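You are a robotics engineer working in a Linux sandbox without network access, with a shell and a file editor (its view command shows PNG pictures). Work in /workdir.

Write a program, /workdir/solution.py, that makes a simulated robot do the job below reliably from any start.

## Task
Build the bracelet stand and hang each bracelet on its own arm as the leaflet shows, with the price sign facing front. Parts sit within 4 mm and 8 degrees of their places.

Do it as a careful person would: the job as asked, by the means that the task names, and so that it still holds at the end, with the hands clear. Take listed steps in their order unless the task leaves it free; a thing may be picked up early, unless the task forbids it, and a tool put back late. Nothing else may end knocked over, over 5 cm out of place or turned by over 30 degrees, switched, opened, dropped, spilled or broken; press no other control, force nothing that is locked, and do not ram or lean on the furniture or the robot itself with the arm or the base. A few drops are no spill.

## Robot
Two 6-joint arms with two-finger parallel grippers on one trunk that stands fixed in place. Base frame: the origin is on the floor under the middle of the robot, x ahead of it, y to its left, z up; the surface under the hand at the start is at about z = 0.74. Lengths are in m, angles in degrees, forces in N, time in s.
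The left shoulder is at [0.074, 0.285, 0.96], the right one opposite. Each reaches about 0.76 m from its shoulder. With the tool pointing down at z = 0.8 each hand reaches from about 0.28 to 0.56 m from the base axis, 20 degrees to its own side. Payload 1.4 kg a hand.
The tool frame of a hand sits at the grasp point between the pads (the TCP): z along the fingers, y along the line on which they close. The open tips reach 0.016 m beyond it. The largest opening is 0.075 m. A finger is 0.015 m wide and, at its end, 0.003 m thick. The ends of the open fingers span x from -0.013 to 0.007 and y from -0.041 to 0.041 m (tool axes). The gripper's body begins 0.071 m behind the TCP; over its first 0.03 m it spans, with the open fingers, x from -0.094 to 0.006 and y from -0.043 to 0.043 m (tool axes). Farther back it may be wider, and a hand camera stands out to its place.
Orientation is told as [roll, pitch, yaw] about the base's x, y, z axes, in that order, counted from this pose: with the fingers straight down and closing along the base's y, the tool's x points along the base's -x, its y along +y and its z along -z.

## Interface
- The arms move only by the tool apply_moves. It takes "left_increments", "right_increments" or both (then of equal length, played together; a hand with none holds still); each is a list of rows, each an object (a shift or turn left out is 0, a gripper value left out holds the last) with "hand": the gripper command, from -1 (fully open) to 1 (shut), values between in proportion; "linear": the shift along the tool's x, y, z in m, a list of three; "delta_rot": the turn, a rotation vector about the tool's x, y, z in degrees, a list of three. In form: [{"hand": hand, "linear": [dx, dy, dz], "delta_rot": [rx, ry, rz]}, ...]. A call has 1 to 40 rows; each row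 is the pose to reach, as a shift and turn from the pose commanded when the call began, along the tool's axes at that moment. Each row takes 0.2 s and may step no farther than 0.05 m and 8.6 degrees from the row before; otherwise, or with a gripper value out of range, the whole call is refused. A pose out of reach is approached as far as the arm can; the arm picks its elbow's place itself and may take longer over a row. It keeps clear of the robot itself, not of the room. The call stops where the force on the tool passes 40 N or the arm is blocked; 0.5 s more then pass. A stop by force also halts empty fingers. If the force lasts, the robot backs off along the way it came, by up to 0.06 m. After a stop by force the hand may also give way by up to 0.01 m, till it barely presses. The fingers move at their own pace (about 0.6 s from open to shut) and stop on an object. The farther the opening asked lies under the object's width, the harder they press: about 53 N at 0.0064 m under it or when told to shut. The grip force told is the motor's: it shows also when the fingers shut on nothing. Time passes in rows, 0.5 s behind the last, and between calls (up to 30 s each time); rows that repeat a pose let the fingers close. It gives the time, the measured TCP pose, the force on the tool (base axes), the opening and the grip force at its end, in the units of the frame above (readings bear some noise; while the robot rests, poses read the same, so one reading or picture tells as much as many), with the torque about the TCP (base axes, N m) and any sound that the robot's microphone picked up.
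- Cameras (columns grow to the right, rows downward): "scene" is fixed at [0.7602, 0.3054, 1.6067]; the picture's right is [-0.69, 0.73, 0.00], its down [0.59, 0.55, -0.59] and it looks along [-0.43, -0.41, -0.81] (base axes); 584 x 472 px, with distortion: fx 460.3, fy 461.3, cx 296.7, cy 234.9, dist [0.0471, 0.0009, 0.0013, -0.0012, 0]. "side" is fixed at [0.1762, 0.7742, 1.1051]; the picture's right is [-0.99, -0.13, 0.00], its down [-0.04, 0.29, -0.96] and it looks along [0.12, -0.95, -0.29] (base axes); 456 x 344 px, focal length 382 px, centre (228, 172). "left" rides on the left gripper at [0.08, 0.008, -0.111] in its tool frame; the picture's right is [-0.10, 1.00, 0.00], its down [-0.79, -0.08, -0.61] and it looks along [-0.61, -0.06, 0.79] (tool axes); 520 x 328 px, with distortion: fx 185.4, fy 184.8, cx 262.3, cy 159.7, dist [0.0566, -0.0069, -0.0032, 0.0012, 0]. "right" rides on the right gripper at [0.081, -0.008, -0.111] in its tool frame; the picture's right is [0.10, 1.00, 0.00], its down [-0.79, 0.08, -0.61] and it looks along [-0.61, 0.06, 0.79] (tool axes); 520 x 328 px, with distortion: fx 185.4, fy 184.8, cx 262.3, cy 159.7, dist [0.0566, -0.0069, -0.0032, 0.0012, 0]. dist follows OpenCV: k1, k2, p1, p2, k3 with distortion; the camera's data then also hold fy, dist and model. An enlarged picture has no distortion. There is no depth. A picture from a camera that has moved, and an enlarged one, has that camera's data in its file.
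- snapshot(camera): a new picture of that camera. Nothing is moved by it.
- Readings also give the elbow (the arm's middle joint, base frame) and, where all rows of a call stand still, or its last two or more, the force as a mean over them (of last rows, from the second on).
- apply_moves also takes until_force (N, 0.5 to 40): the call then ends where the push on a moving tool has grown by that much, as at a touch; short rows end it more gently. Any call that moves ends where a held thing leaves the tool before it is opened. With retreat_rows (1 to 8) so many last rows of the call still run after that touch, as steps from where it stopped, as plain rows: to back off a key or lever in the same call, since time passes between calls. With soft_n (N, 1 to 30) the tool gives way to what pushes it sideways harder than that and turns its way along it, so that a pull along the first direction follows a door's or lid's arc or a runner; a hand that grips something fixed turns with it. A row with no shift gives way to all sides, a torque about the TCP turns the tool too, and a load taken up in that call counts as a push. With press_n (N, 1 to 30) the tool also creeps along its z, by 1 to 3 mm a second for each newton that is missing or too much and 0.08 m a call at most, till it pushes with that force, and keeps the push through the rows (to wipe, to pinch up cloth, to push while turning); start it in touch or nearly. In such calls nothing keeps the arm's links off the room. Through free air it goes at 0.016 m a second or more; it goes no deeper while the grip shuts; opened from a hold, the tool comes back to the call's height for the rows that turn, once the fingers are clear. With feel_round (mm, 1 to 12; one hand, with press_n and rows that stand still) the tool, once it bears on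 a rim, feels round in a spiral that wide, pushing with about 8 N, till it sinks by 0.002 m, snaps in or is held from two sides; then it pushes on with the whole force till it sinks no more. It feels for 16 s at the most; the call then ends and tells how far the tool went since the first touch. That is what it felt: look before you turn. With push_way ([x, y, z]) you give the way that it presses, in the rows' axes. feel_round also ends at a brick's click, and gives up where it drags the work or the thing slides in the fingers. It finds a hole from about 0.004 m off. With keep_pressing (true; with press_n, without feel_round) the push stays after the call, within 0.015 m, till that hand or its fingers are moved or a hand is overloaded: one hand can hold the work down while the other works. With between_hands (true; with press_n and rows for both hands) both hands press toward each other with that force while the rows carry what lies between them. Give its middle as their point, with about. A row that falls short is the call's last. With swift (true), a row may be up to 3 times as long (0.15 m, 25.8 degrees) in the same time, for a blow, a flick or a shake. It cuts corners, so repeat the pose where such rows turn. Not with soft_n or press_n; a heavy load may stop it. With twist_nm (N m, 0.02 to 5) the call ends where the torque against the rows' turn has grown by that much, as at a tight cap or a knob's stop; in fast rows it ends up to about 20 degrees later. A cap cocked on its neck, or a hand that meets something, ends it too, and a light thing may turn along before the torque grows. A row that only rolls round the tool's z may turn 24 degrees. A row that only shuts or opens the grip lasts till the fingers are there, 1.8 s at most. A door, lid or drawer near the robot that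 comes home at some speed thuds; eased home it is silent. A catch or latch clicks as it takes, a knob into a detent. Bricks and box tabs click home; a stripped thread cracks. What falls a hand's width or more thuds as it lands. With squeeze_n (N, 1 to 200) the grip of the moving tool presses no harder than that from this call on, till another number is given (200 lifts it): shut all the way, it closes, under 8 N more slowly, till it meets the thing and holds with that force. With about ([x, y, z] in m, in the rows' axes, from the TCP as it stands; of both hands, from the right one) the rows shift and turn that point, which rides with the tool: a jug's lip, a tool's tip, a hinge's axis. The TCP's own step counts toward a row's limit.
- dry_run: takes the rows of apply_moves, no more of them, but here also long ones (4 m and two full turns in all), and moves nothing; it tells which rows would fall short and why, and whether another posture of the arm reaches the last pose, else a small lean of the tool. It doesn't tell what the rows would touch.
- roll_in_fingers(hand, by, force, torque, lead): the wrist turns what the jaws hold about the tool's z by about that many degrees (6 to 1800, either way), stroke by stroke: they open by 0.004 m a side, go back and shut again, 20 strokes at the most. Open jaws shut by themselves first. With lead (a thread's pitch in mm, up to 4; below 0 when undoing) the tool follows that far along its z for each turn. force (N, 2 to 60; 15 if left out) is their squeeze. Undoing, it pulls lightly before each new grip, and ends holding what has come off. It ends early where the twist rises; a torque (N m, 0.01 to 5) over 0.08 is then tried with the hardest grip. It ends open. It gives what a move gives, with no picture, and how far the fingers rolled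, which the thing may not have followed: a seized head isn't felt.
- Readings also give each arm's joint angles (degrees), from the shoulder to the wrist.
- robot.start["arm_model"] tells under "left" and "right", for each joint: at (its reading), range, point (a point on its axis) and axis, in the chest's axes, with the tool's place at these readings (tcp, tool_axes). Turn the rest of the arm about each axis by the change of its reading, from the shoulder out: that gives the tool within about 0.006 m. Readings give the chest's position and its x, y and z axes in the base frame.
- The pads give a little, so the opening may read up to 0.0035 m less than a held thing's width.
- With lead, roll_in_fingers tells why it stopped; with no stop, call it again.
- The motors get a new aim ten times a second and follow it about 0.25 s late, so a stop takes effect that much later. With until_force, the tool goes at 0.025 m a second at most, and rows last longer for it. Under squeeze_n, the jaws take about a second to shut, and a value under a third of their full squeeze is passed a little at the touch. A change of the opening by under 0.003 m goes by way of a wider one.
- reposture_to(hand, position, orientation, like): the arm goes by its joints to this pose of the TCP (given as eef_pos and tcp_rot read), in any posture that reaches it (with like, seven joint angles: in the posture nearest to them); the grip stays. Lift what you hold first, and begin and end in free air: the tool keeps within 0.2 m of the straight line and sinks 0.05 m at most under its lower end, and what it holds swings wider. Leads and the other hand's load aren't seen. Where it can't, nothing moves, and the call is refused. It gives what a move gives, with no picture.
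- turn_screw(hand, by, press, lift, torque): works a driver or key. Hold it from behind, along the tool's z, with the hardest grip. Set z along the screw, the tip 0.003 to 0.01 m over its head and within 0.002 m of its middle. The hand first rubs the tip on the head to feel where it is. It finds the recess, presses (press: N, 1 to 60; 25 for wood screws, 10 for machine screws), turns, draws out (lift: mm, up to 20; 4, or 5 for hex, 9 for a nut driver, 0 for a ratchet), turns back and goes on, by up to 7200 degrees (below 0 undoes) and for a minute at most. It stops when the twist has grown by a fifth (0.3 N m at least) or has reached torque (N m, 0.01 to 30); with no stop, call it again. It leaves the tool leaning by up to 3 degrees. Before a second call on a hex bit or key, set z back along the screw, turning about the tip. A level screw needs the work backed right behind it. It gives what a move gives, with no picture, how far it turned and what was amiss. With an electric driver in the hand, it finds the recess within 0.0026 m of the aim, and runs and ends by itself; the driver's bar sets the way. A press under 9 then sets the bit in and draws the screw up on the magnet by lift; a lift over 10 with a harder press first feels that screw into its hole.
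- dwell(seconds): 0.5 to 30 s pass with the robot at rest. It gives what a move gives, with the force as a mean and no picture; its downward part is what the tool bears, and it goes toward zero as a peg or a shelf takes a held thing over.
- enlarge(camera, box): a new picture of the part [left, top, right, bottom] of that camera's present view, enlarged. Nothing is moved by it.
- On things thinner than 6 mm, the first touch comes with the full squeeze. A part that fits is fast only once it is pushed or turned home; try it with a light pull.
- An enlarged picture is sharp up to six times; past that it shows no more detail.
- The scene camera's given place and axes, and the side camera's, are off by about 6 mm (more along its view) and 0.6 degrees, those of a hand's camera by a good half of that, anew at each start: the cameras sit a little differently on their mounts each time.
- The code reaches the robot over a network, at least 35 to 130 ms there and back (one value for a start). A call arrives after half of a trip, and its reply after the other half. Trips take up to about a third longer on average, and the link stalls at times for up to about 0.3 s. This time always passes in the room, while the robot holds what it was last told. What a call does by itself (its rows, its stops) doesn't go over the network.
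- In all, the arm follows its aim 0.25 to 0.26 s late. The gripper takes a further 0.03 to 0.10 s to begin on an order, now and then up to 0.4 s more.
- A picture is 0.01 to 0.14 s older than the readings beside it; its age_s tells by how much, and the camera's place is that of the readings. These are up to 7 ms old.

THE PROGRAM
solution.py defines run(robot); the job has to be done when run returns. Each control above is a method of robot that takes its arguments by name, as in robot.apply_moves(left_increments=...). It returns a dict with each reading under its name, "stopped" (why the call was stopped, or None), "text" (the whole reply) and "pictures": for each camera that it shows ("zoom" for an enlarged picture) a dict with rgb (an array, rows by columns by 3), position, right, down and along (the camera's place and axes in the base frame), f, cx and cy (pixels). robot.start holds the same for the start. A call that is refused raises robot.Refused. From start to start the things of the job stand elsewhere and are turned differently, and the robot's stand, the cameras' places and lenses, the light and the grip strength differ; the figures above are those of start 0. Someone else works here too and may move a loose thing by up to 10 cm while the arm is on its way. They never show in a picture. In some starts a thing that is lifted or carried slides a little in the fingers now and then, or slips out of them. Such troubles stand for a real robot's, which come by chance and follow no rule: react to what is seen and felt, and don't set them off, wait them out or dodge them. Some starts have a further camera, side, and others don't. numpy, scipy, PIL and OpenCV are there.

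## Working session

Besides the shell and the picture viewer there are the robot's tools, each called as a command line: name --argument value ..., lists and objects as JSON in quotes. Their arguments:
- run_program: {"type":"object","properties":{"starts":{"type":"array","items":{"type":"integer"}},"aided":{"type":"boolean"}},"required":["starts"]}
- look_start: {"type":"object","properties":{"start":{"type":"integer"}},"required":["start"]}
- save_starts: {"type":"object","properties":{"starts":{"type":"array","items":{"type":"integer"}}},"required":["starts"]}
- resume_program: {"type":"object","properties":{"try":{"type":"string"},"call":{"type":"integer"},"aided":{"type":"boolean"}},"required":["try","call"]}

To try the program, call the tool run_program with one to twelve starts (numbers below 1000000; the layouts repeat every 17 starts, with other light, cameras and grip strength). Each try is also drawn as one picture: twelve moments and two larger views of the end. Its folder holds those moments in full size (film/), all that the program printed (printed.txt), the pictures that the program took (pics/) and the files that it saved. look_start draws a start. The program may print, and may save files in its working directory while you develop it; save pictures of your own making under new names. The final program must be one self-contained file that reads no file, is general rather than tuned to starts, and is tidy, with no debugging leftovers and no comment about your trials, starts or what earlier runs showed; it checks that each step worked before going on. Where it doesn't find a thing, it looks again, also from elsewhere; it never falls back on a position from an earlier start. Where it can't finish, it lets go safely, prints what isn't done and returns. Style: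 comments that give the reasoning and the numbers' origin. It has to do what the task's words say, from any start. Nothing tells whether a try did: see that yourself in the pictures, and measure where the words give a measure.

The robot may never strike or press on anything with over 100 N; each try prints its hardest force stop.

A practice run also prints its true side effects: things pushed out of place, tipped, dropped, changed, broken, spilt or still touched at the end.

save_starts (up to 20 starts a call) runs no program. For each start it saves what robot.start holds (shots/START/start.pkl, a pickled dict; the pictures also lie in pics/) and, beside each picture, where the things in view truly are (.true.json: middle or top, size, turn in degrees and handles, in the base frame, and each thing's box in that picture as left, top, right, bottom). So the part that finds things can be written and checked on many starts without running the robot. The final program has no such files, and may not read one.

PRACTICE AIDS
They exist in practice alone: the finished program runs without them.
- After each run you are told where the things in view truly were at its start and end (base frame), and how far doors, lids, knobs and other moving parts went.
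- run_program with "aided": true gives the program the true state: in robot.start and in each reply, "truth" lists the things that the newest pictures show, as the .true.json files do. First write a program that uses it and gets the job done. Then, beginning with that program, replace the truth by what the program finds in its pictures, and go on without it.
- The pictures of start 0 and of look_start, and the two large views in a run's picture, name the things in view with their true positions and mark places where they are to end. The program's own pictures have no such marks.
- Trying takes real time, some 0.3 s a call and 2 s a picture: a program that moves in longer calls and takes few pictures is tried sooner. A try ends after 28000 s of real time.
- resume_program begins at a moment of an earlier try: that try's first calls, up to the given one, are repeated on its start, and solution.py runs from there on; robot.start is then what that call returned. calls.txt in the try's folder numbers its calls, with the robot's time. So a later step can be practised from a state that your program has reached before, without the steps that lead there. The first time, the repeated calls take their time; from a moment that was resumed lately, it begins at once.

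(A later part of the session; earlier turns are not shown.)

```bash
cd /workdir; for s in 3 4; do grep -A40 "DONE red" runs/026_start$s/log.txt | grep "seek\|closer\|trouble" | head -14; echo; done; grep -B12 -A22 "RECOVER 319" runs/026_start3/log.txt | cut -c1-150; grep -B12 "RECOVER 627" runs/026_start4/log.txt | cut -c1-330; grep -c dry_run runs/026_start4/log.txt; grep "False" runs/026_start[34]/log.txt | awk -F'log.txt:' '{print $2}' | cut -c1-130 | head -40
```

```text
   seek short post 0.59 [ 236.2 -309.1  740. ]
   closer short post 0.57 [632.9 -19.  740. ]
   closer short post 0.47 [ 246.3 -287.9  740. ]
   closer short post 0.49 [632. -20. 740.]
trouble: no grasp brings the short post to its place
trouble: no grasp brings the short post to its place
   seek bar 2 0.66 [662.1  66.4 756.5]
   seek green 0.75 [388.9 -72.  878. ]
   seek orange 0.54 [ 306.2 -171.   811. ]
   seek red 0.71 [313.  -60.9 811.6]
   seek short post 0.62 [625.6 -15.3 740. ]
   closer bar 0.62 [663.8  71.7 756.5]
   closer bar 0.65 [663.   72.5 756.5]
   closer bar 0.63 [663.   72.4 756.5]

   seek pink 0.74 [483.9 -95.8 933.2]
   seek black 0.76 [409.3 -91.6 876.7]
   seek orange 0.60 [333.2 -81.4 811.1]
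   seek short post 0.74 [ 782.2 -391.9  740. ]
   closer pink 0.70 [484.9 -95.4 931.5]
   closer pink 0.65 [482.9 -91.8 931.3]
   closer pink 0.62 [485.  -96.8 933.5]
   closer orange 0.62 [336.6 -84.  811. ]
   closer orange 0.66 [339.3 -84.1 810.8]
   closer orange 0.69 [329.  -85.1 811. ]
   closer short post 0.62 [670.9 118.8 740. ]
   closer short post 0.68 [668.4  36.1 740. ]
   closer short post 0.53 [666.2 132.  740. ]
trouble: no grasp brings the short post to its place

  slide c306 miss [-1.3  0.6  0.8] 0.1 deg Fz 0 w 44.7 
  p78 c307 left f389 bar True 0.97/0.91/137 moved 0.8/0.9 
DONE bar 117 [ 0.   0.1  0.1  0.  -0.1 -0.9]
checkpoint 307 t 639.7
pick c307 t640 cpu62 left cost 3.1 at [-34.1  -0.   21.9] bar
  p79 c310 left f191 bar True 1.00/1.00/100 moved 2.0/0.3 +1/1
  p80 c312 left f275 bar False 0.00/0.00/0 moved 0.0/0.0 
  p81 c313 scene f2432 bar False 0.00/0.00/0 moved 0.0/0.0 
go_and_see c313 t656 cpu63 right bar
  p82 c316 right f191  +1/1
  p83 c317 right f444 bar False 0.00/0.00/0 moved 0.0/0.0 
trouble: the bar is not in its place
RECOVER 319 the bar is not in its place
  >> 332 dry_run ['every row is in reach']
  >> 347 dry_run ['every row is in reach']
   seek bar 3 0.98 [463.4 287.  756.5]
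checkpoint 350 t 761.8
pick c350 t762 cpu66 left cost 3.5 at [-47.6   0.   18.4] bar
  p84 c352 left f191 bar True 1.00/1.00/87 moved 1.7/0.2 +0/1
  p85 c354 left f263 bar True 1.00/1.00/174 moved 1.8/0.6 
  slide c355 miss [-2.2 -1.6 -1.6] 0.4 deg Fz -1 w 45.5 
  p86 c356 left f246 bar True 0.99/0.98/159 moved 1.0/0.2 
  slide c357 miss [1.  0.3 0.8] 0.4 deg Fz -0 w 45.5 
  slide c359 miss [-0.9 -0.  -2.3] 0.3 deg Fz -1 w 29.9 kg 0.81
  p87 c360 left f235 bar True 0.97/0.90/102 moved 0.9/0.9 
plug c360 t785 cpu66 left cost 0.5 at [-48.3  -0.7  19.3] bar
  p88 c362 left f237 bar True 1.00/1.00/106 moved 0.2/0.1 
  p89 c363 left f191 medium post None 0.00/0.00/0 moved 5.9/0.6; bar True 1.00/1.00/87 moved 0.1/0.0 +3/3
   strut [-27.8 -38.6 196.2] [-0.4 -0.5]
  p90 c365 left f879 bar True 0.98/0.94/175 moved 0.5/0.4; medium post None 0.00/0.00/0 moved 0.0/0.0 
  p91 c366 scene f3022 bar True 0.96/0.87/406 moved 2.5/0.4; medium post True 0.99/0.94/143 moved 0.3/0.1 
go_and_see c366 t799 cpu67 right bar medium post
  p92 c369 right f191  +5/5
  p93 c370 right f813 bar True 0.91/0.74/403 moved 0.7/0.2; medium post True 0.77/0.57/271 moved 1.2/0.4 
   doubt 0.37
  p220 c617 scene f2520 black True 0.82/0.71/125 moved 11.4/17.1; bar True 0.99/0.98/179 moved 0.2/0.2 
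go_and_see c617 t1202 cpu78 left black bar
  p221 c619 left f191  +3/6
  p222 c620 left f384 black False 0.00/0.00/0 moved 0.2/0.2; bar True 0.96/0.88/259 moved 0.2/0.2 
go_and_see c620 t1210 cpu79 left black bar
  p223 c622 left f191  +5/6
  p224 c623 left f389 black True 0.79/0.68/134 moved 10.4/2.9; bar True 0.97/0.82/228 moved 3.3/0.5 
   doubt 4.48
  >> 624 dry_run ['every row is in reach']
  slide c625 miss [ 0.  -7.6 -0.4] 1.6 deg Fz 0 w 10.1 kg 0.40
  >> 627 dry_run ["right hand would fall short: row 14 (row 14: the arm would meet the robot's body; short by 0.007 m and 1.0 degrees; no clear posture reaches the last pose from here; it does with the tool turned by [3.0, 15.0, -1.0] degrees about the base axes)"]
trouble: the right arm would meet the robot's body
RECOVER 627 the right arm would meet the robot's body
75
  p72 c299 left f1099 bar False 0.00/0.00/0 moved 0.0/0.0; tall post None 0.00/0.00/0 moved 0.0/0.0 
  p80 c312 left f275 bar False 0.00/0.00/0 moved 0.0/0.0 
  p81 c313 scene f2432 bar False 0.00/0.00/0 moved 0.0/0.0 
  p83 c317 right f444 bar False 0.00/0.00/0 moved 0.0/0.0 
  p150 c523 left f694 sign True 0.95/0.77/129 moved 1.9/0.5; base False 0.00/0.00/0 moved 1.8/0.2 
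  p152 c532 left f702 sign True 1.00/1.00/137 moved 1.3/0.2; base False 0.00/0.00/0 moved 1.3/0.2 
  p154 c549 left f702 sign True 0.96/0.87/136 moved 1.0/0.1; base False 0.00/0.00/0 moved 1.0/0.1 
  p156 c563 left f702 sign True 1.00/1.00/136 moved 0.8/0.1; base False 0.00/0.00/0 moved 0.7/0.0 
  p158 c566 left f649 sign False 0.00/0.00/0 moved 0.0/0.0; base False 0.00/0.00/0 moved 0.0/0.0 
  p175 c629 scene f1997 pink False 0.00/0.00/0 moved 0.7/0.2; bar True 0.99/0.97/274 moved 1.1/0.4 
  p185 c651 scene f2310 blue False 0.00/0.00/0 moved 0.1/0.0; bar True 1.00/0.99/293 moved 1.4/1.6 
  p197 c676 scene f2161 black False 0.00/0.00/0 moved 1.0/0.4; bar True 0.94/0.90/181 moved 1.5/0.5 
  p207 c698 scene f2485 green False 0.00/0.00/0 moved 0.5/0.2; bar True 0.92/0.88/179 moved 0.2/0.3 
  p217 c724 scene f2319 orange False 0.00/0.00/0 moved 0.4/0.1; bar True 0.99/0.97/140 moved 0.6/0.2 
  p286 c1075 scene f2338 orange False 0.00/0.00/0 moved 0.6/0.1; bar True 0.96/0.89/141 moved 0.7/0.2 
  p301 c1112 left f310 red False 0.00/0.00/0 moved 0.1/0.1; bar True 0.90/0.77/62 moved 0.1/0.1 
  p303 c1115 left f358 red False 0.00/0.00/0 moved 0.2/0.0; bar True 0.95/0.81/93 moved 0.1/0.1 
  p9 c55 scene f2802 tall post False 0.00/0.00/0 moved 4.8/0.3; base True 0.97/0.96/303 moved 4.8/0.5 
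  p200 c571 scene f2332 pink False 0.00/0.00/0 moved 1.3/0.1; bar True 0.98/0.96/303 moved 1.3/0.1 
  p210 c595 scene f2127 blue False 0.00/0.00/0 moved 0.4/0.1; bar True 0.96/0.93/259 moved 0.4/0.1 
  p222 c620 left f384 black False 0.00/0.00/0 moved 0.2/0.2; bar True 0.96/0.88/259 moved 0.2/0.2 
  p233 c652 scene f2306 green False 0.00/0.00/0 moved 1.2/0.1; bar True 0.98/0.93/177 moved 1.3/0.3 
  p257 c708 left f365 red False 0.00/0.00/0 moved 0.2/0.1; bar True 0.91/0.85/45 moved 0.8/2.0 
```

```bash
cd /workdir; ls src dev; wc -l src/*; cat dev/ed.py; cat dev/mk.sh; cat dev/build.py
```

```text
dev:
__pycache__
build.py
col.pkl
dbg.py
dims.py
dm.py
ed.py
err14.pkl
exp1.py
exp2.py
exp3.py
exp4.py
exp5.py
exp6.py
exp7.py
fake.py
feas.py
harness.py
ins.py
kin.py
mk.sh
mont.py
old_h_job.txt
pk.py
sol.py
t1.py
t10.py
t11.py
t12.py
t13.py
t14.py
t15.py
t16.py
t17.py
t18.py
t19.py
t2.py
t20.py
t21.py
t22.py
t23.py
t24.py
t25.py
t26.py
t27.py
t28.py
t29.py
t3.py
t30.py
t31.py
t32.py
t33.py
t34.py
t35.py
t36.py
t37.py
t38.py
t4.py
t5.py
t6.py
t7.py
t8.py
t9.py
truths.py
vis.py

src:
a_geometry.py
b_shapes.py
c_world.py
d_finding.py
e_moving.py
f_looking.py
g_planning.py
h_skills.py
i_job.py
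   213 src/a_geometry.py
   333 src/b_shapes.py
   477 src/c_world.py
   148 src/d_finding.py
   290 src/e_moving.py
   127 src/f_looking.py
   225 src/g_planning.py
   273 src/h_skills.py
   221 src/i_job.py
  2307 total
def sub(path, old, new, count=1):
    path='/workdir/src/'+path; s=open(path).read(); assert old in s, (path, old); open(path,'w').write(s.replace(old,new,count))
def between(path, a, b, new):
    path='/workdir/src/'+path; s=open(path).read(); i=s.index(a); j=s.index(b,i) if b else len(s); open(path,'w').write(s[:i]+new+s[j:])
#!/bin/bash
# usage: mk.sh exp   -> solution.py = src + harness + exp
cd /workdir; python dev/build.py; cat dev/sol.py dev/harness.py dev/$1.py > solution.py; python -m py_compile solution.py
import glob,sys
def build(out='/workdir/dev/sol.py',upto='z'):
    s=''.join(open(f).read() for f in sorted(glob.glob('/workdir/src/[a-z]_*.py')) if f.split('/')[-1][0]<=upto)
    open(out,'w').write(s)
if __name__=='__main__': build(*sys.argv[1:])
```

```bash
cd /workdir; cat src/a*.py src/b*.py
```

```text
"""Builds the bracelet stand and hangs the bracelets as its leaflet shows.

The arms know their own place only to some millimetres and degrees, and the joints of the stand leave
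0.3 mm of play a side, so everything is done by sight:
  * One Kalman filter holds the poses of all things, the arms' joint errors and the cameras' mounts.
    Every picture corrects it by matching the edges of the things' known shapes.
  * A planner samples grasps that suit both the picking and the placing, and passes a part from hand
    to hand where no single grasp does.
  * The motion layer takes the joints' friction out of small moves.
Lengths are in metres and angles in degrees; only twists (shift, turn) hold radians.
"""
from collections import namedtuple
from contextlib import suppress
from functools import cached_property

import cv2
import numpy as np
from scipy.linalg import eigh
from scipy.ndimage import gaussian_filter1d, maximum_filter
from scipy.spatial import ConvexHull
from scipy.spatial.distance import cdist
from scipy.spatial.transform import Rotation

TABLE = 0.74
EYE, UP = np.eye(4), np.array([0, 0, 1.0])
RANDOM = np.random.default_rng(0)
norm, uniform, choice = np.linalg.norm, RANDOM.uniform, RANDOM.choice


# ---------------------------------------------------------------------------------------------- poses
# A pose is a 4x4 matrix. These helpers also take arrays and then give stacks of poses.

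def at(x=0.0, y=0.0, z=0.0):
    x, y, z = np.broadcast_arrays(x, y, z)
    T = np.empty(x.shape + (4, 4))
    T[...] = EYE
    T[..., 0, 3], T[..., 1, 3], T[..., 2, 3] = x, y, z
    return T


def turn(axis, degrees):
    a = np.radians(degrees)
    i, j = (axis + 1) % 3, (axis + 2) % 3
    T = at(np.zeros(np.shape(a)))
    T[..., i, i] = T[..., j, j] = np.cos(a)
    T[..., j, i] = np.sin(a)
    T[..., i, j] = -np.sin(a)
    return T


def rx(degrees):
    return turn(0, degrees)


def ry(degrees):
    return turn(1, degrees)


def rz(degrees):
    return turn(2, degrees)


def inv(T):
    U = np.zeros(T.shape)
    U[..., :3, :3] = T[..., :3, :3].swapaxes(-1, -2)
    U[..., :3, 3:] = -U[..., :3, :3] @ T[..., :3, 3:]
    U[..., 3, 3] = 1
    return U


def apply(T, points):
    return np.asarray(points) @ T[..., :3, :3].swapaxes(-1, -2) + T[..., None, :3, 3]


def chain(*sets):
    """All products of one pose from each set."""
    out = EYE[None]
    for s in sets:
        out = (out[:, None] @ np.reshape(s, (1, -1, 4, 4))).reshape(-1, 4, 4)
    return out


def from_twist(v):
    T = at(*v[:3])
    T[:3, :3] = cv2.Rodrigues(np.array(v[3:], float))[0]
    return T


def to_twist(T):
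    return np.r_[T[:3, 3], Rotation.from_matrix(T[:3, :3]).as_rotvec()]


def adjoint(T):
    """Carries a twist from the axes of T into those of its parent."""
    A = np.zeros((6, 6))
    A[:3, :3] = A[3:, 3:] = T[:3, :3]
    A[:3, 3:] = np.cross(T[:3, 3], T[:3, :3].T).T
    return A


def gap(A, B):
    """Distance and angle between two poses."""
    cos = ((A[..., :3, :3] * B[..., :3, :3]).sum((-1, -2)) - 1) / 2
    return norm(A[..., :3, 3] - B[..., :3, 3], axis=-1), np.degrees(np.arccos(np.clip(cos, -1, 1)))


def line(A, B, step):
    """Poses along the straight way from A (left out) to B."""
    v = to_twist(inv(A) @ B)
    n = int(max(norm(v[:3]), 0.2 * norm(v[3:])) / step) + 1
    return np.array([A @ from_twist(v * i / n) for i in range(1, n + 1)])


def spread(shift, degrees):
    """Covariance of a twist; each argument is one standard deviation or three."""
    return np.diag(np.r_[shift * np.ones(3), np.radians(degrees) * np.ones(3)] ** 2)


DOWN = ry(180)


def tool(x, y, z, yaw=0.0, tilt=0.0):
    """Tool pose with the fingers tilted from straight down toward the heading yaw."""
    return at(x, y, z) @ rz(yaw) @ ry(-np.asarray(tilt)) @ DOWN


# ----------------------------------------------------------------------------------------- kinematics
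# Link lengths and ranges are those of robot.start["arm_model"]. The joints are yaw, shoulder, elbow,
# wrist pitch, wrist swing and roll, counted alike for both arms.

SIDES = {"left": 1, "right": -1}
UPPER_ARM, FOREARM, FOREARM_BEND = 0.264, np.hypot(0.245, 0.06), np.degrees(np.arctan2(0.06, 0.245))
WRIST, TCP = 0.074, np.array([0.044, 0.0, 0.1663])
# The elbow is kept from its stretched position and the swing from the wrist's singular one.
LOW = np.array([-115, -86, 27, -85, -76, -115.0])
HIGH = np.array([115, 115, 172, 85, 76, 115.0])
JOINT_AXES = np.array([[0, 0, 1], [0, 1, 0], [0, 1, 0], [0, 1, 0], [-1, 0, 0], [0, 0, -1.0]])


def links(side, q):
    """The frames behind each of the six joints, and the tool's."""
    q = np.moveaxis(q, -1, 0)
    frames = [at(0.06, 0.3 * side, 0.96) @ rz(q[0])]
    for step in (at(0.02) @ ry(q[1]), at(z=UPPER_ARM) @ ry(q[2] - 90), at(0.245, 0, 0.06) @ ry(q[3] - 90),
                 at(z=-WRIST) @ rx(-q[4]), rz(-q[5]), DOWN @ at(*TCP)):
        frames.append(frames[-1] @ step)
    return frames


def forward(side, q):
    return links(side, q)[-1]


def inverse(side, T):
    """Joint angles for tool poses; NaN where a pose is too far."""
    R = T[..., :3, :3]
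    w = T[..., :3, 3] - R @ TCP - [0.06, 0.3 * side, 0.96]
    yaw = np.arctan2(w[..., 1], w[..., 0])
    outward = np.stack([np.cos(yaw), np.sin(yaw), 0 * yaw], -1)
    across = np.stack([-np.sin(yaw), np.cos(yaw), 0 * yaw], -1)
    tilt = np.arctan2((R[..., 2] * outward).sum(-1), -R[..., 2, 2])
    swing = -np.arcsin(np.clip((R[..., 2] * across).sum(-1), -1, 1))
    roll = np.arctan2((R[..., 0] * across).sum(-1), (R[..., 1] * across).sum(-1))
    r = np.hypot(w[..., 0], w[..., 1]) - 0.02 - WRIST * np.sin(tilt)
    h = w[..., 2] + WRIST * np.cos(tilt)
    cos = (r * r + h * h - UPPER_ARM ** 2 - FOREARM ** 2) / (2 * UPPER_ARM * FOREARM)
    bend = np.arccos(np.where(abs(cos) <= 1, cos, np.nan))
    shoulder = np.arctan2(r, h) - np.arctan2(FOREARM * np.sin(bend), UPPER_ARM + FOREARM * cos)
    elbow = bend + np.radians(FOREARM_BEND)
    return np.degrees(np.stack([yaw, shoulder, elbow, np.pi - tilt - shoulder - elbow, swing, roll], -1))


def headroom(q):
    """Degrees left to the nearest end of a joint's range."""
    return np.nan_to_num(np.minimum(q - LOW, HIGH - q).min(-1), nan=-99)


def jacobian(side, q):
    """Twists of the six joints in the base frame, per radian, as columns."""
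    frames = np.array(links(side, q)[:6])
    axes = (frames[:, :3, :3] @ JOINT_AXES[..., None])[..., 0]
    return np.c_[np.cross(frames[:, :3, 3], axes), axes].T


# Balls (x, y, z, radius) that fill the arm, by link. The sizes were measured in pictures of the robot.
ARM_BALLS = {
    1: [(0, 0, z, 0.042) for z in (0.07, 0.12, 0.17, 0.22)],
    2: [(0, 0, 0, 0.048), (0.05, 0, 0.05, 0.042), (0.1, 0, 0.06, 0.038), (0.15, 0, 0.06, 0.038),
        (0.2, 0, 0.06, 0.038), (0.245, 0, 0.06, 0.044)],
    3: [(0.04, 0, -0.03, 0.04), (0.05, 0, -0.074, 0.034), (0.078, 0, -0.074, 0.036), (0, 0, -0.074, 0.034)],
    6: [(-0.044, 0, -0.11, 0.033), (-0.044, 0, -0.14, 0.033), (-0.08, 0, -0.098, 0.02),  # motors
        (0.088, 0, -0.121, 0.027), (0.05, 0, -0.126, 0.014), (0.025, 0, -0.128, 0.013),  # camera and its rod
        (0.0, 0, -0.13, 0.013)]
       + [(x, y, -0.077, 0.016) for x in (-0.082, -0.057, -0.032, -0.007) for y in (-0.03, 0, 0.03)]
       + [(x, 0, -0.066, 0.011) for x in (-0.036, -0.02, -0.004)],
}
# A finger is a triangular plate that thickens toward its root; y counts outward from its pad.
FINGER_BALLS = np.array([(x, y, z, r) for z, y, r, xs in (
    (0.0135, 0.001, 0.0027, (-0.002, 0.0045)), (0.007, 0.002, 0.004, (-0.009, -0.003, 0.0032)),
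    (-0.001, 0.004, 0.005, (-0.016, -0.007, 0.002)), (-0.011, 0.007, 0.007, (-0.024, -0.012, 0.0)),
    (-0.024, 0.010, 0.0095, (-0.038, -0.02, -0.003)), (-0.04, 0.014, 0.012, (-0.062, -0.044, -0.025, -0.006)),
    (-0.06, 0.02, 0.017, (-0.047, -0.028, -0.009)), (-0.056, 0.014, 0.013, (-0.091, -0.07))) for x in xs])
RADII = np.r_[[b[3] for balls in ARM_BALLS.values() for b in balls], FINGER_BALLS[:, 3], FINGER_BALLS[:, 3]]
FINGERS = slice(-2 * len(FINGER_BALLS), None)
HAND = slice(FINGERS.start - len(ARM_BALLS[6]), None)
PALM = slice(HAND.start, FINGERS.start)
FULL_OPEN = 0.075


def arm_balls(side, q, opening):
    frames = links(side, q)
    fingers = [apply(frames[6] @ at(y=s * opening / 2), FINGER_BALLS[:, :3] * [1, s, 1]) for s in (1, -1)]
    return np.concatenate([apply(frames[k], np.array(b)[:, :3]) for k, b in ARM_BALLS.items()] + fingers, -2)


# --------------------------------------------------------------------------------------------- shapes

class Solid:
    """A convex piece of a thing. For collisions it counts as its box, or as a drum about an axis."""

    def __init__(self, corners, paint=None, axis=None):
        self.corners = V = np.asarray(corners, float)
        self.paint, self.axis, self.pieces = paint, axis, [V]
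        self.middle, self.half = (V.max(0) + V.min(0)) / 2, (V.max(0) - V.min(0)) / 2
        hull = ConvexHull(V)
        normals = hull.equations[:, :3]
        edges = np.array([(face[k - 1], face[k - 2], f, g) for f, face in enumerate(hull.simplices)
                          for k, g in enumerate(hull.neighbors[f]) if g > f and normals[f] @ normals[g] < 1 - 1e-7])
        self.edges = np.stack([V[edges[:, 0]], V[edges[:, 1]], np.tile(V.mean(0), (len(edges), 1))], 1)
        self.normals = normals[edges[:, 2:]]
        self.crease = self.normals.prod(1).sum(1) < 0.5
        self.planes = np.unique(hull.equations.round(7), axis=0)

    def keep_edges(self, keep):
        self.edges, self.normals, self.crease = self.edges[keep], self.normals[keep], self.crease[keep]

    def interior(self):
        """Random points well inside."""
        points = RANDOM.dirichlet(np.full(len(self.corners), 1.5 / len(self.corners)), 600) @ self.corners
        depth = -(points @ self.planes[:, :3].T + self.planes[:, 3]).max(1)
        return points[depth > min(0.0045, depth.max() / 2)]

    def outline(self, eye):
        """The edges that show from the eye: the silhouette and the sharp creases."""
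        facing = ((eye - self.edges[:, :1]) * self.normals).sum(2) > 0
        return self.edges[(facing[:, 0] != facing[:, 1]) | (self.crease & facing[:, 0])]

    def hides(self, points, eye, grow):
        depth = points @ self.planes[:, :3].T + self.planes[:, 3] - grow
        slope = (eye - points) @ self.planes[:, :3].T
        cross = -depth / np.where(slope == 0, 1e-12, slope)
        return np.where(slope < 0, cross, 0).max(1) < np.where(slope >= 0, cross, 1).min(1)

    def distance(self, points):
        d = abs(points - self.middle)
        if self.axis is None:
            d -= self.half
        else:
            a = self.axis
            d = np.stack([np.hypot(d[:, a - 1], d[:, a - 2]) - self.half[a - 1], d[:, a] - self.half[a]], 1)
        return norm(np.maximum(d, 0), axis=1) + np.minimum(d.max(1), 0)


def behind_balls(points, eye, centres, radii):
    """Whether a ball lies between each point and the eye."""
    rays, centres = points - eye, centres - eye
    lengths = norm(rays, axis=1, keepdims=True)
    along = (rays / lengths) @ centres.T
    chord = radii ** 2 - (centres ** 2).sum(1) + along ** 2
    return ((chord > 0) & (along > 0) & (along - np.sqrt(abs(chord)) < lengths)).any(1)


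class Beads:
    """A bracelet: a ring of beads about the y axis."""
    COUNT, CIRCLE, BEAD = 20, 0.0345, 0.0055

    def __init__(self, paint):
        self.paint = paint
        self.centres = (ry(np.arange(self.COUNT) * 360 / self.COUNT) @ at(z=self.CIRCLE))[:, :3, 3]
        self.corners = np.vstack([self.centres * (1 + self.BEAD / self.CIRCLE) + [0, s * self.BEAD, 0] for s in (-1, 1)])
        self.pieces = self.centres[:, None] + self.BEAD * np.vstack([np.eye(3), -np.eye(3)])

    def interior(self):
        return self.centres

    def outline(self, eye):
        u = np.cross(eye - self.centres, [0.3, 0.5, 0.8])
        v = np.cross(eye - self.centres, u)
        a = np.linspace(0, 2 * np.pi, 25)[:, None, None]
        rim = self.centres + self.BEAD * (np.cos(a) * u / norm(u, axis=1)[:, None]
                                          + np.sin(a) * v / norm(v, axis=1)[:, None])
        edges = np.stack([rim[:-1], rim[1:], 0 * rim[1:] + self.centres], 2).reshape(-1, 3, 3)
        # One bead hardly shows against another.
        return edges[~self.hides(2 * edges[:, 0] - eye, eye, -0.0002)]

    def hides(self, points, eye, grow):
        return behind_balls(points, eye, self.centres, self.BEAD + grow)

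    def distance(self, points):
        return np.hypot(np.hypot(points[:, 0], points[:, 2]) - self.CIRCLE, points[:, 1]) - self.BEAD


def rectangle(width, depth, z, x=0.0, y=0.0):
    return [(x + i * width / 2, y + j * depth / 2, z) for i, j in ((1, 1), (-1, 1), (-1, -1), (1, -1))]


def circle(radius, z, x=0.0, y=0.0):
    a = np.arange(28) * 2 * np.pi / 28
    return list(zip(x + 1.004 * radius * np.cos(a), y + 1.004 * radius * np.sin(a), z + 0 * a))


def box(width, depth, bottom, top, paint=None, x=0.0, y=0.0):
    return Solid(rectangle(width, depth, bottom, x, y) + rectangle(width, depth, top, x, y), paint)


def lathed(profile, paint, axis=2):
    return Solid(np.roll(sum((circle(r, z) for r, z in profile), []), axis - 2, 1), paint, axis)


class Shape:
    """What a kind of thing looks like, how it may lie and, for a part, how it can be held.

    marks: outlines of holes, counter-clockwise seen from outside.
    rests: its poses on a level surface, the one in which it is laid out first.
    turns: the turns that leave it the same.
    balls: (x, y, z, radius) that fill it, to keep it clear of things while it is carried.
    draw: a function that draws random grasps as families of (hand poses, width, costs).
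    weight: in N, as the arm's sag tells it.
    """

    def __init__(self, solids, marks=(), rests=(EYE,), turns=(EYE,), balls=(), draw=None, weight=0.1):
        self.solids, self.rests, self.turns, self.weight = solids, np.array(rests), np.array(turns), weight
        self.marks, self.balls, self.draw = [np.array(m) for m in marks], np.array(balls), draw
        self.corners = np.vstack([s.corners for s in solids])
        self.middle = (self.corners.max(0) + self.corners.min(0)) / 2
        self.radius = norm(self.corners - self.middle, axis=1).max()

    def outline(self, eye):
        """Rows of (start, end, a point inside) for the edges that may show from the eye."""
        edges = [s.outline(eye) for s in self.solids]
        edges += [np.stack([m, np.roll(m, 1, 0), 0 * m + m.mean(0)], 1) for m in self.marks
                  if np.cross(m[1] - m[0], m[2] - m[1]) @ (eye - m[0]) > 0]
        return np.vstack(edges)

    def hides(self, points, eye, grow=-2e-4):
        """Whether the shape, grown by so much, lies between each point and the eye."""
        hidden = np.zeros(len(points), bool)
        near = np.flatnonzero(behind_balls(points, eye, self.middle[None], self.radius + abs(grow)))
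        for solid in self.solids if len(near) else ():
            hidden[near] |= solid.hides(points[near], eye, grow)
        return hidden

    def distance(self, points):
        return np.min([s.distance(points.reshape(-1, 3)) for s in self.solids], 0).reshape(points.shape[:-1])

    @cached_property
    def spots(self):
        """Some twenty points (paint, place) spread through the shape."""
        spots = [(s.paint, p) for s in self.solids for p in s.interior()]
        places, chosen = np.array([p for _, p in spots]), [0]
        while len(chosen) < 20:
            chosen.append(cdist(places, places[chosen]).min(1).argmax())
        return [spots[i] for i in chosen]

    def grasps(self, count):
        """Random grasps (hand poses in the part's frame, widths, costs) that keep the part off the palm."""
        families = self.draw(count)
        poses = np.vstack([f[0] for f in families])
        widths, costs = (np.concatenate([f[k] * np.ones(len(f[0])) for f in families]) for k in (1, 2))
        palm = np.array(ARM_BALLS[6])
        free = (self.distance(apply(poses, palm[:, :3])) - palm[:, 3]).min(1) > 0.006
        return poses[free], widths[free], costs[free]


TIP = 0.016


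def pinch(T, depth=0.009):
    """Grasps that close along the y of T on its origin, the tips reaching depth past it along -z."""
    return T @ DOWN @ at(0.001, 0, depth - TIP)


def around(step):
    return np.arange(-180.0, 180, step)


# All sizes below were measured by fitting the shapes to enlarged pictures.
TENON, BASE_TOP, BAR_HALF = 0.018, 0.026, 0.0165


def post_shape(length):
    def tenon(end, inward):
        return Solid(rectangle(0.011, 0.011, end) + rectangle(0.014, 0.014, end + inward * 0.0015)
                     + rectangle(0.014, 0.014, end + inward * TENON), "wood")

    def draw(n):
        spot = at(z=uniform(0.029, length - 0.029, n))
        return [(pinch(spot @ rz(choice(around(90), n)) @ ry(uniform(-180, 180, n)), 0.011), 0.024, 0.0)]

    return Shape([box(0.0236, 0.0236, TENON, length - TENON, "wood"), tenon(0, 1), tenon(length, -1)],
                 rests=[EYE, at(-length / 2, 0, 0.012) @ ry(90)],
                 turns=chain([EYE, at(z=length) @ rx(180)], rz(around(90))), draw=draw, weight=5.6 * (length - 0.023),
                 balls=[(0, 0, z, 0.015) for z in np.linspace(0.012, length - 0.012, int(length / 0.015))])


def bar_shape():
    def draw(n):
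        # The block's flat sides set the bar straight in the hand and take a push best; the farther out on
        # an arm, the more easily the bar pivots between the pads.
        m = n // 4
        on_block = pinch(at(z=0.002) @ rz(choice([0, 180], m)) @ ry(uniform(-50, 50, m) + choice([0, 0, 180], m)))
        x, depth = uniform(0.026, 0.075, n) * choice([-1, 1], n), uniform(0.003, 0.01, n)
        on_arm = pinch(at(x) @ rx(uniform(-1, 1, n) * choice([60, 180], n)) @ rz(choice([0, 180], n))
                       @ ry(uniform(-70, 70, n)), depth)
        # The finger's plate must not reach over the block, which stands out from the linen.
        corners = apply(inv(on_arm) @ at(np.sign(x) * 0.014), [(0, y, z) for y in (-0.0165, 0.0165)
                                                                 for z in (-0.0165, 0.0165)])
        ok = ~((corners[..., 0] < 0.009) & (corners[..., 2] < 0.018)
               & (corners[..., 0] > corners[..., 2] - 0.023)).any(1)
        return [(on_block, 0.033, 0.0), (on_arm[ok], 0.031, (0.4 + 15 * abs(x) + 0.003 / depth)[ok])]

    arms = [lathed([(0.0155, s * 0.014), (0.0155, s * 0.083), (0.0146, s * 0.0851), (0.0125, s * 0.086)], "linen", 0)
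            for s in (-1, 1)]
    return Shape([box(0.028, 0.033, -BAR_HALF, BAR_HALF, "wood")] + arms,
                 rests=[at(z=BAR_HALF)], turns=rz([0, 180]), draw=draw, weight=0.7,
                 balls=[(x, 0, 0, 0.018) for x in np.linspace(-0.074, 0.074, 11)] + [(0, 0, 0, 0.023)])


def cone_shape():
    def draw(n):
        # The collar gives the pads a line to bear on, the taper hardly more than a point.
        def at_height(z):
            return pinch(at(z=z) @ rz(uniform(-180, 180, n // 2)) @ ry(uniform(-140, 140, n // 2)))
        z = uniform(0.038, 0.06, n // 2)
        return [(at_height(0.0245), 0.028, 0.0), (at_height(z), 0.035 - 0.33 * z, 30 * z)]

    return Shape([lathed([(0.014, 0.012), (0.014, 0.024)], "wood"),
                  lathed([(0.0125, 0.024), (0.0047, 0.0705), (0.0035, 0.0717)], "linen"),
                  lathed([(0.004, 0), (0.005, 0.001), (0.005, 0.012)], "wood")],
                 rests=[EYE, at(-0.03, 0, 0.0185) @ ry(101)], turns=rz(around(12)), draw=draw,
                 balls=[(0, 0, z, r) for z, r in ((0.005, 0.006), (0.019, 0.015), (0.036, 0.012), (0.05, 0.009),
                                                   (0.064, 0.008))])


def sign_shape():
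    def draw(n):
        # Held by its faces only, since a card buckles when squeezed edge to edge. Its play in the rack
        # and the soft wrist let it be taken somewhat askew, which gains reach.
        x, askew = uniform(-0.027, 0.027, n), uniform(-12, 12, n) * choice([0, 0, 1], n)
        spot = at(x, 0, uniform(0.025, 0.041, n)) @ rx(askew)
        return [(pinch(spot @ rz(choice([0, 180], n)) @ ry(uniform(-180, 180, n))), 0.003,
                 25 * abs(x) + abs(askew) / 3)]

    return Shape([box(0.07, 0.003, 0, 0.05, "linen")], draw=draw,
                 rests=[EYE, at(0, -0.025, 0.0015) @ rx(-90), at(0, 0.025, 0.0015) @ rx(90)],
                 balls=[(x, 0, z, 0.007) for x in np.linspace(-0.03, 0.03, 6) for z in np.linspace(0.005, 0.045, 4)])


def bracelet_shape(colour):
    beads = Beads(colour)
    steps = around(360 / Beads.COUNT)

    def draw(n):
        # Two neighbouring beads are pinched. The more nearly that is along the ring's axis, the more of the
        # hole is left to the bar; a ring that lies flat is pinched across, and only just past the beads' middle.
        between = ry(choice(steps, n) + 180 / Beads.COUNT) @ at(z=Beads.CIRCLE)
        lean, roll = uniform(-55, 55, n), uniform(-1, 1, n) * choice([0, 40, 60, 110], n)
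        poses = pinch(between @ rx(roll) @ rz(choice([0, 180], n)) @ ry(lean), np.where(abs(roll) < 60, 0.007, 0.004))
        fingers = [apply(poses @ at(y=s * Beads.BEAD), FINGER_BALLS[:, :3] * [1, s, 1]).reshape(-1, 3) for s in (1, -1)]
        ok = np.min([beads.distance(f).reshape(n, -1) - FINGER_BALLS[:, 3] for f in fingers], (0, 2)) > -0.0025
        return [(poses[ok], 0.011, ((lean / 50) ** 2 + (roll / 50) ** 2)[ok])]

    return Shape([beads], rests=[at(z=0.046), at(z=Beads.BEAD) @ rx(90)], turns=chain(rz([0, 180]), ry(steps)),
                 balls=np.c_[beads.centres, np.full(Beads.COUNT, 0.006)], draw=draw, weight=0.35)


# The stand's frame has its front toward -y, so +x is the right in the leaflet's pictures.
POSTS = {"short post": (0.0895, -0.046), "medium post": (0.1445, 0.029), "tall post": (0.1995, 0.104)}
CONE_HOLE, SIGN_SLOT, SIGN_DEPTH = (0.055, -0.109), (-0.045, -0.109), 0.01
# The rack's holes, as the poses of what stands in them.
RACK_SEATS = {"cone": [at(0.065, -0.068, 0.012)], "sign": [at(-0.04, -0.068, 0.024 - SIGN_DEPTH)],
              **{post: at([-0.07, 0, 0.07], 0, 0.024 - TENON) for post in POSTS}}
# Where the leaflet hangs each bracelet, in the order of its steps 5 and 6: post and place along the bar.
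BRACELETS = {"pink": ("tall post", 0.052), "blue": ("tall post", -0.052),
             "black": ("medium post", 0.052), "green": ("medium post", -0.052),
             "orange": ("short post", 0.052), "red": ("short post", -0.052)}

FINGERTIP = Solid([(x, y, 0.0155) for x in (0.0059, -0.0051) for y in (0, 0.003)]
                  + [(0.0049, 0, -0.0165), (-0.0321, 0, -0.0165), (0.0049, 0.0095, -0.0165)])
FINGERTIP.crease[:] = False

# Where the base meets the table its edges are lost in shadow, so they are not matched.
SLAB = box(0.2, 0.26, 0, BASE_TOP, "wood")
SLAB.keep_edges(SLAB.edges[:, :2, 2].max(1) > 0)

SHAPES = {name: post_shape(length) for name, (length, _) in POSTS.items()}
SHAPES.update({colour: bracelet_shape(colour) for colour in BRACELETS})
SHAPES.update(
    bar=bar_shape(), cone=cone_shape(), sign=sign_shape(),
    base=Shape([SLAB],
               [rectangle(0.0146, 0.0146, BASE_TOP, 0, y) for _, y in POSTS.values()]
               + [circle(0.0054, BASE_TOP, *CONE_HOLE), rectangle(0.0712, 0.0042, BASE_TOP, *SIGN_SLOT)]),
    rack=Shape([box(0.22, 0.117, 0, 0.024, "dark", y=-0.033)],
               [rectangle(0.015, 0.015, 0.024), circle(0.0055, 0.024, 0.065, -0.068)]),
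    # The part of a holder that one bracelet stands in.
    slot=Shape([box(0.072, 0.05, 0, 0.006, "tray")]
               + [box(0.072, 0.0037, 0.006, 0.029, "tray", y=y) for y in (-0.0085, 0.0085)]),
    carton=Shape([box(0.1, 0.175, 0, 0.09, "tray")]),
    # The leaflet is an A3 sheet that leans back from its lower edge.
    leaflet=Shape([Solid(apply(ry(-60), rectangle(0.297, 0.42, 0, 0.152) + rectangle(0.297, 0.42, -0.002, 0.152)),
                         "linen")]),
    fingertip=Shape([FINGERTIP]),
    # A finger and the palm, in the tool's frame, with the finger's pad at y = 0.
    finger=Shape([FINGERTIP,
                  Solid([(x, y, z) for z, back, thick in ((-0.016, -0.034, 0.012), (-0.055, -0.1, 0.03))
                         for x in (0.007, back) for y in (0, thick)]),
                  box(0.051, 0.075, -0.072, -0.057, x=-0.02, y=-0.003)]),
    palm=Shape([box(0.1, 0.086, -0.087, -0.068, x=-0.044), box(0.06, 0.06, -0.2, -0.087, x=-0.044)]),
    # The robot's own crossbar and mast.
    trunk=Shape([box(0.234, 0.9, 0.805, 0.868, x=0.042), box(0.07, 0.07, 0.868, 1.8, x=-0.047)]
                + [box(0.08, 0.08, 0.868, 0.93, x=0.06, y=y) for y in (-0.3, 0.3)]))


def clearance(points, radii, obstacles, floor=TABLE, far=0.03):
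    """Least gap, up to far, between each set of balls and the floor or any (shape, pose) obstacle."""
    room = np.minimum(points[..., 2] - floor - radii, far)
    low, high = points.min((0, 1)), points.max((0, 1))
    for shape, T in obstacles:
        middle = T[:3, :3] @ shape.middle + T[:3, 3]
        if norm(middle - np.clip(middle, low, high)) > shape.radius + 0.05 + far:
            continue
        offset = points - middle
        near = np.einsum("ijk,ijk->ij", offset, offset) < (shape.radius + far + radii) ** 2
        if near.any():
            gaps = shape.distance(apply(inv(T), points[near])) - np.broadcast_to(radii, near.shape)[near]
            room[near] = np.minimum(room[near], gaps)
    return room.min(1)


def arm_room(points, obstacles, floor=TABLE):
    """Least gap that the balls of an arm keep from the obstacles, and its hand from its own upper arm."""
    elbow = points[:, 4:5]
    down = (points[:, :1] - elbow) / norm(points[:, :1] - elbow, axis=2, keepdims=True)
    offset = points[:, HAND] - elbow
    offset -= np.clip((offset * down).sum(2, keepdims=True), 0, UPPER_ARM) * down
    return np.minimum(clearance(points, RADII, obstacles, floor), (norm(offset, axis=2) - RADII[HAND]).min(1) - RADII[0])
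```

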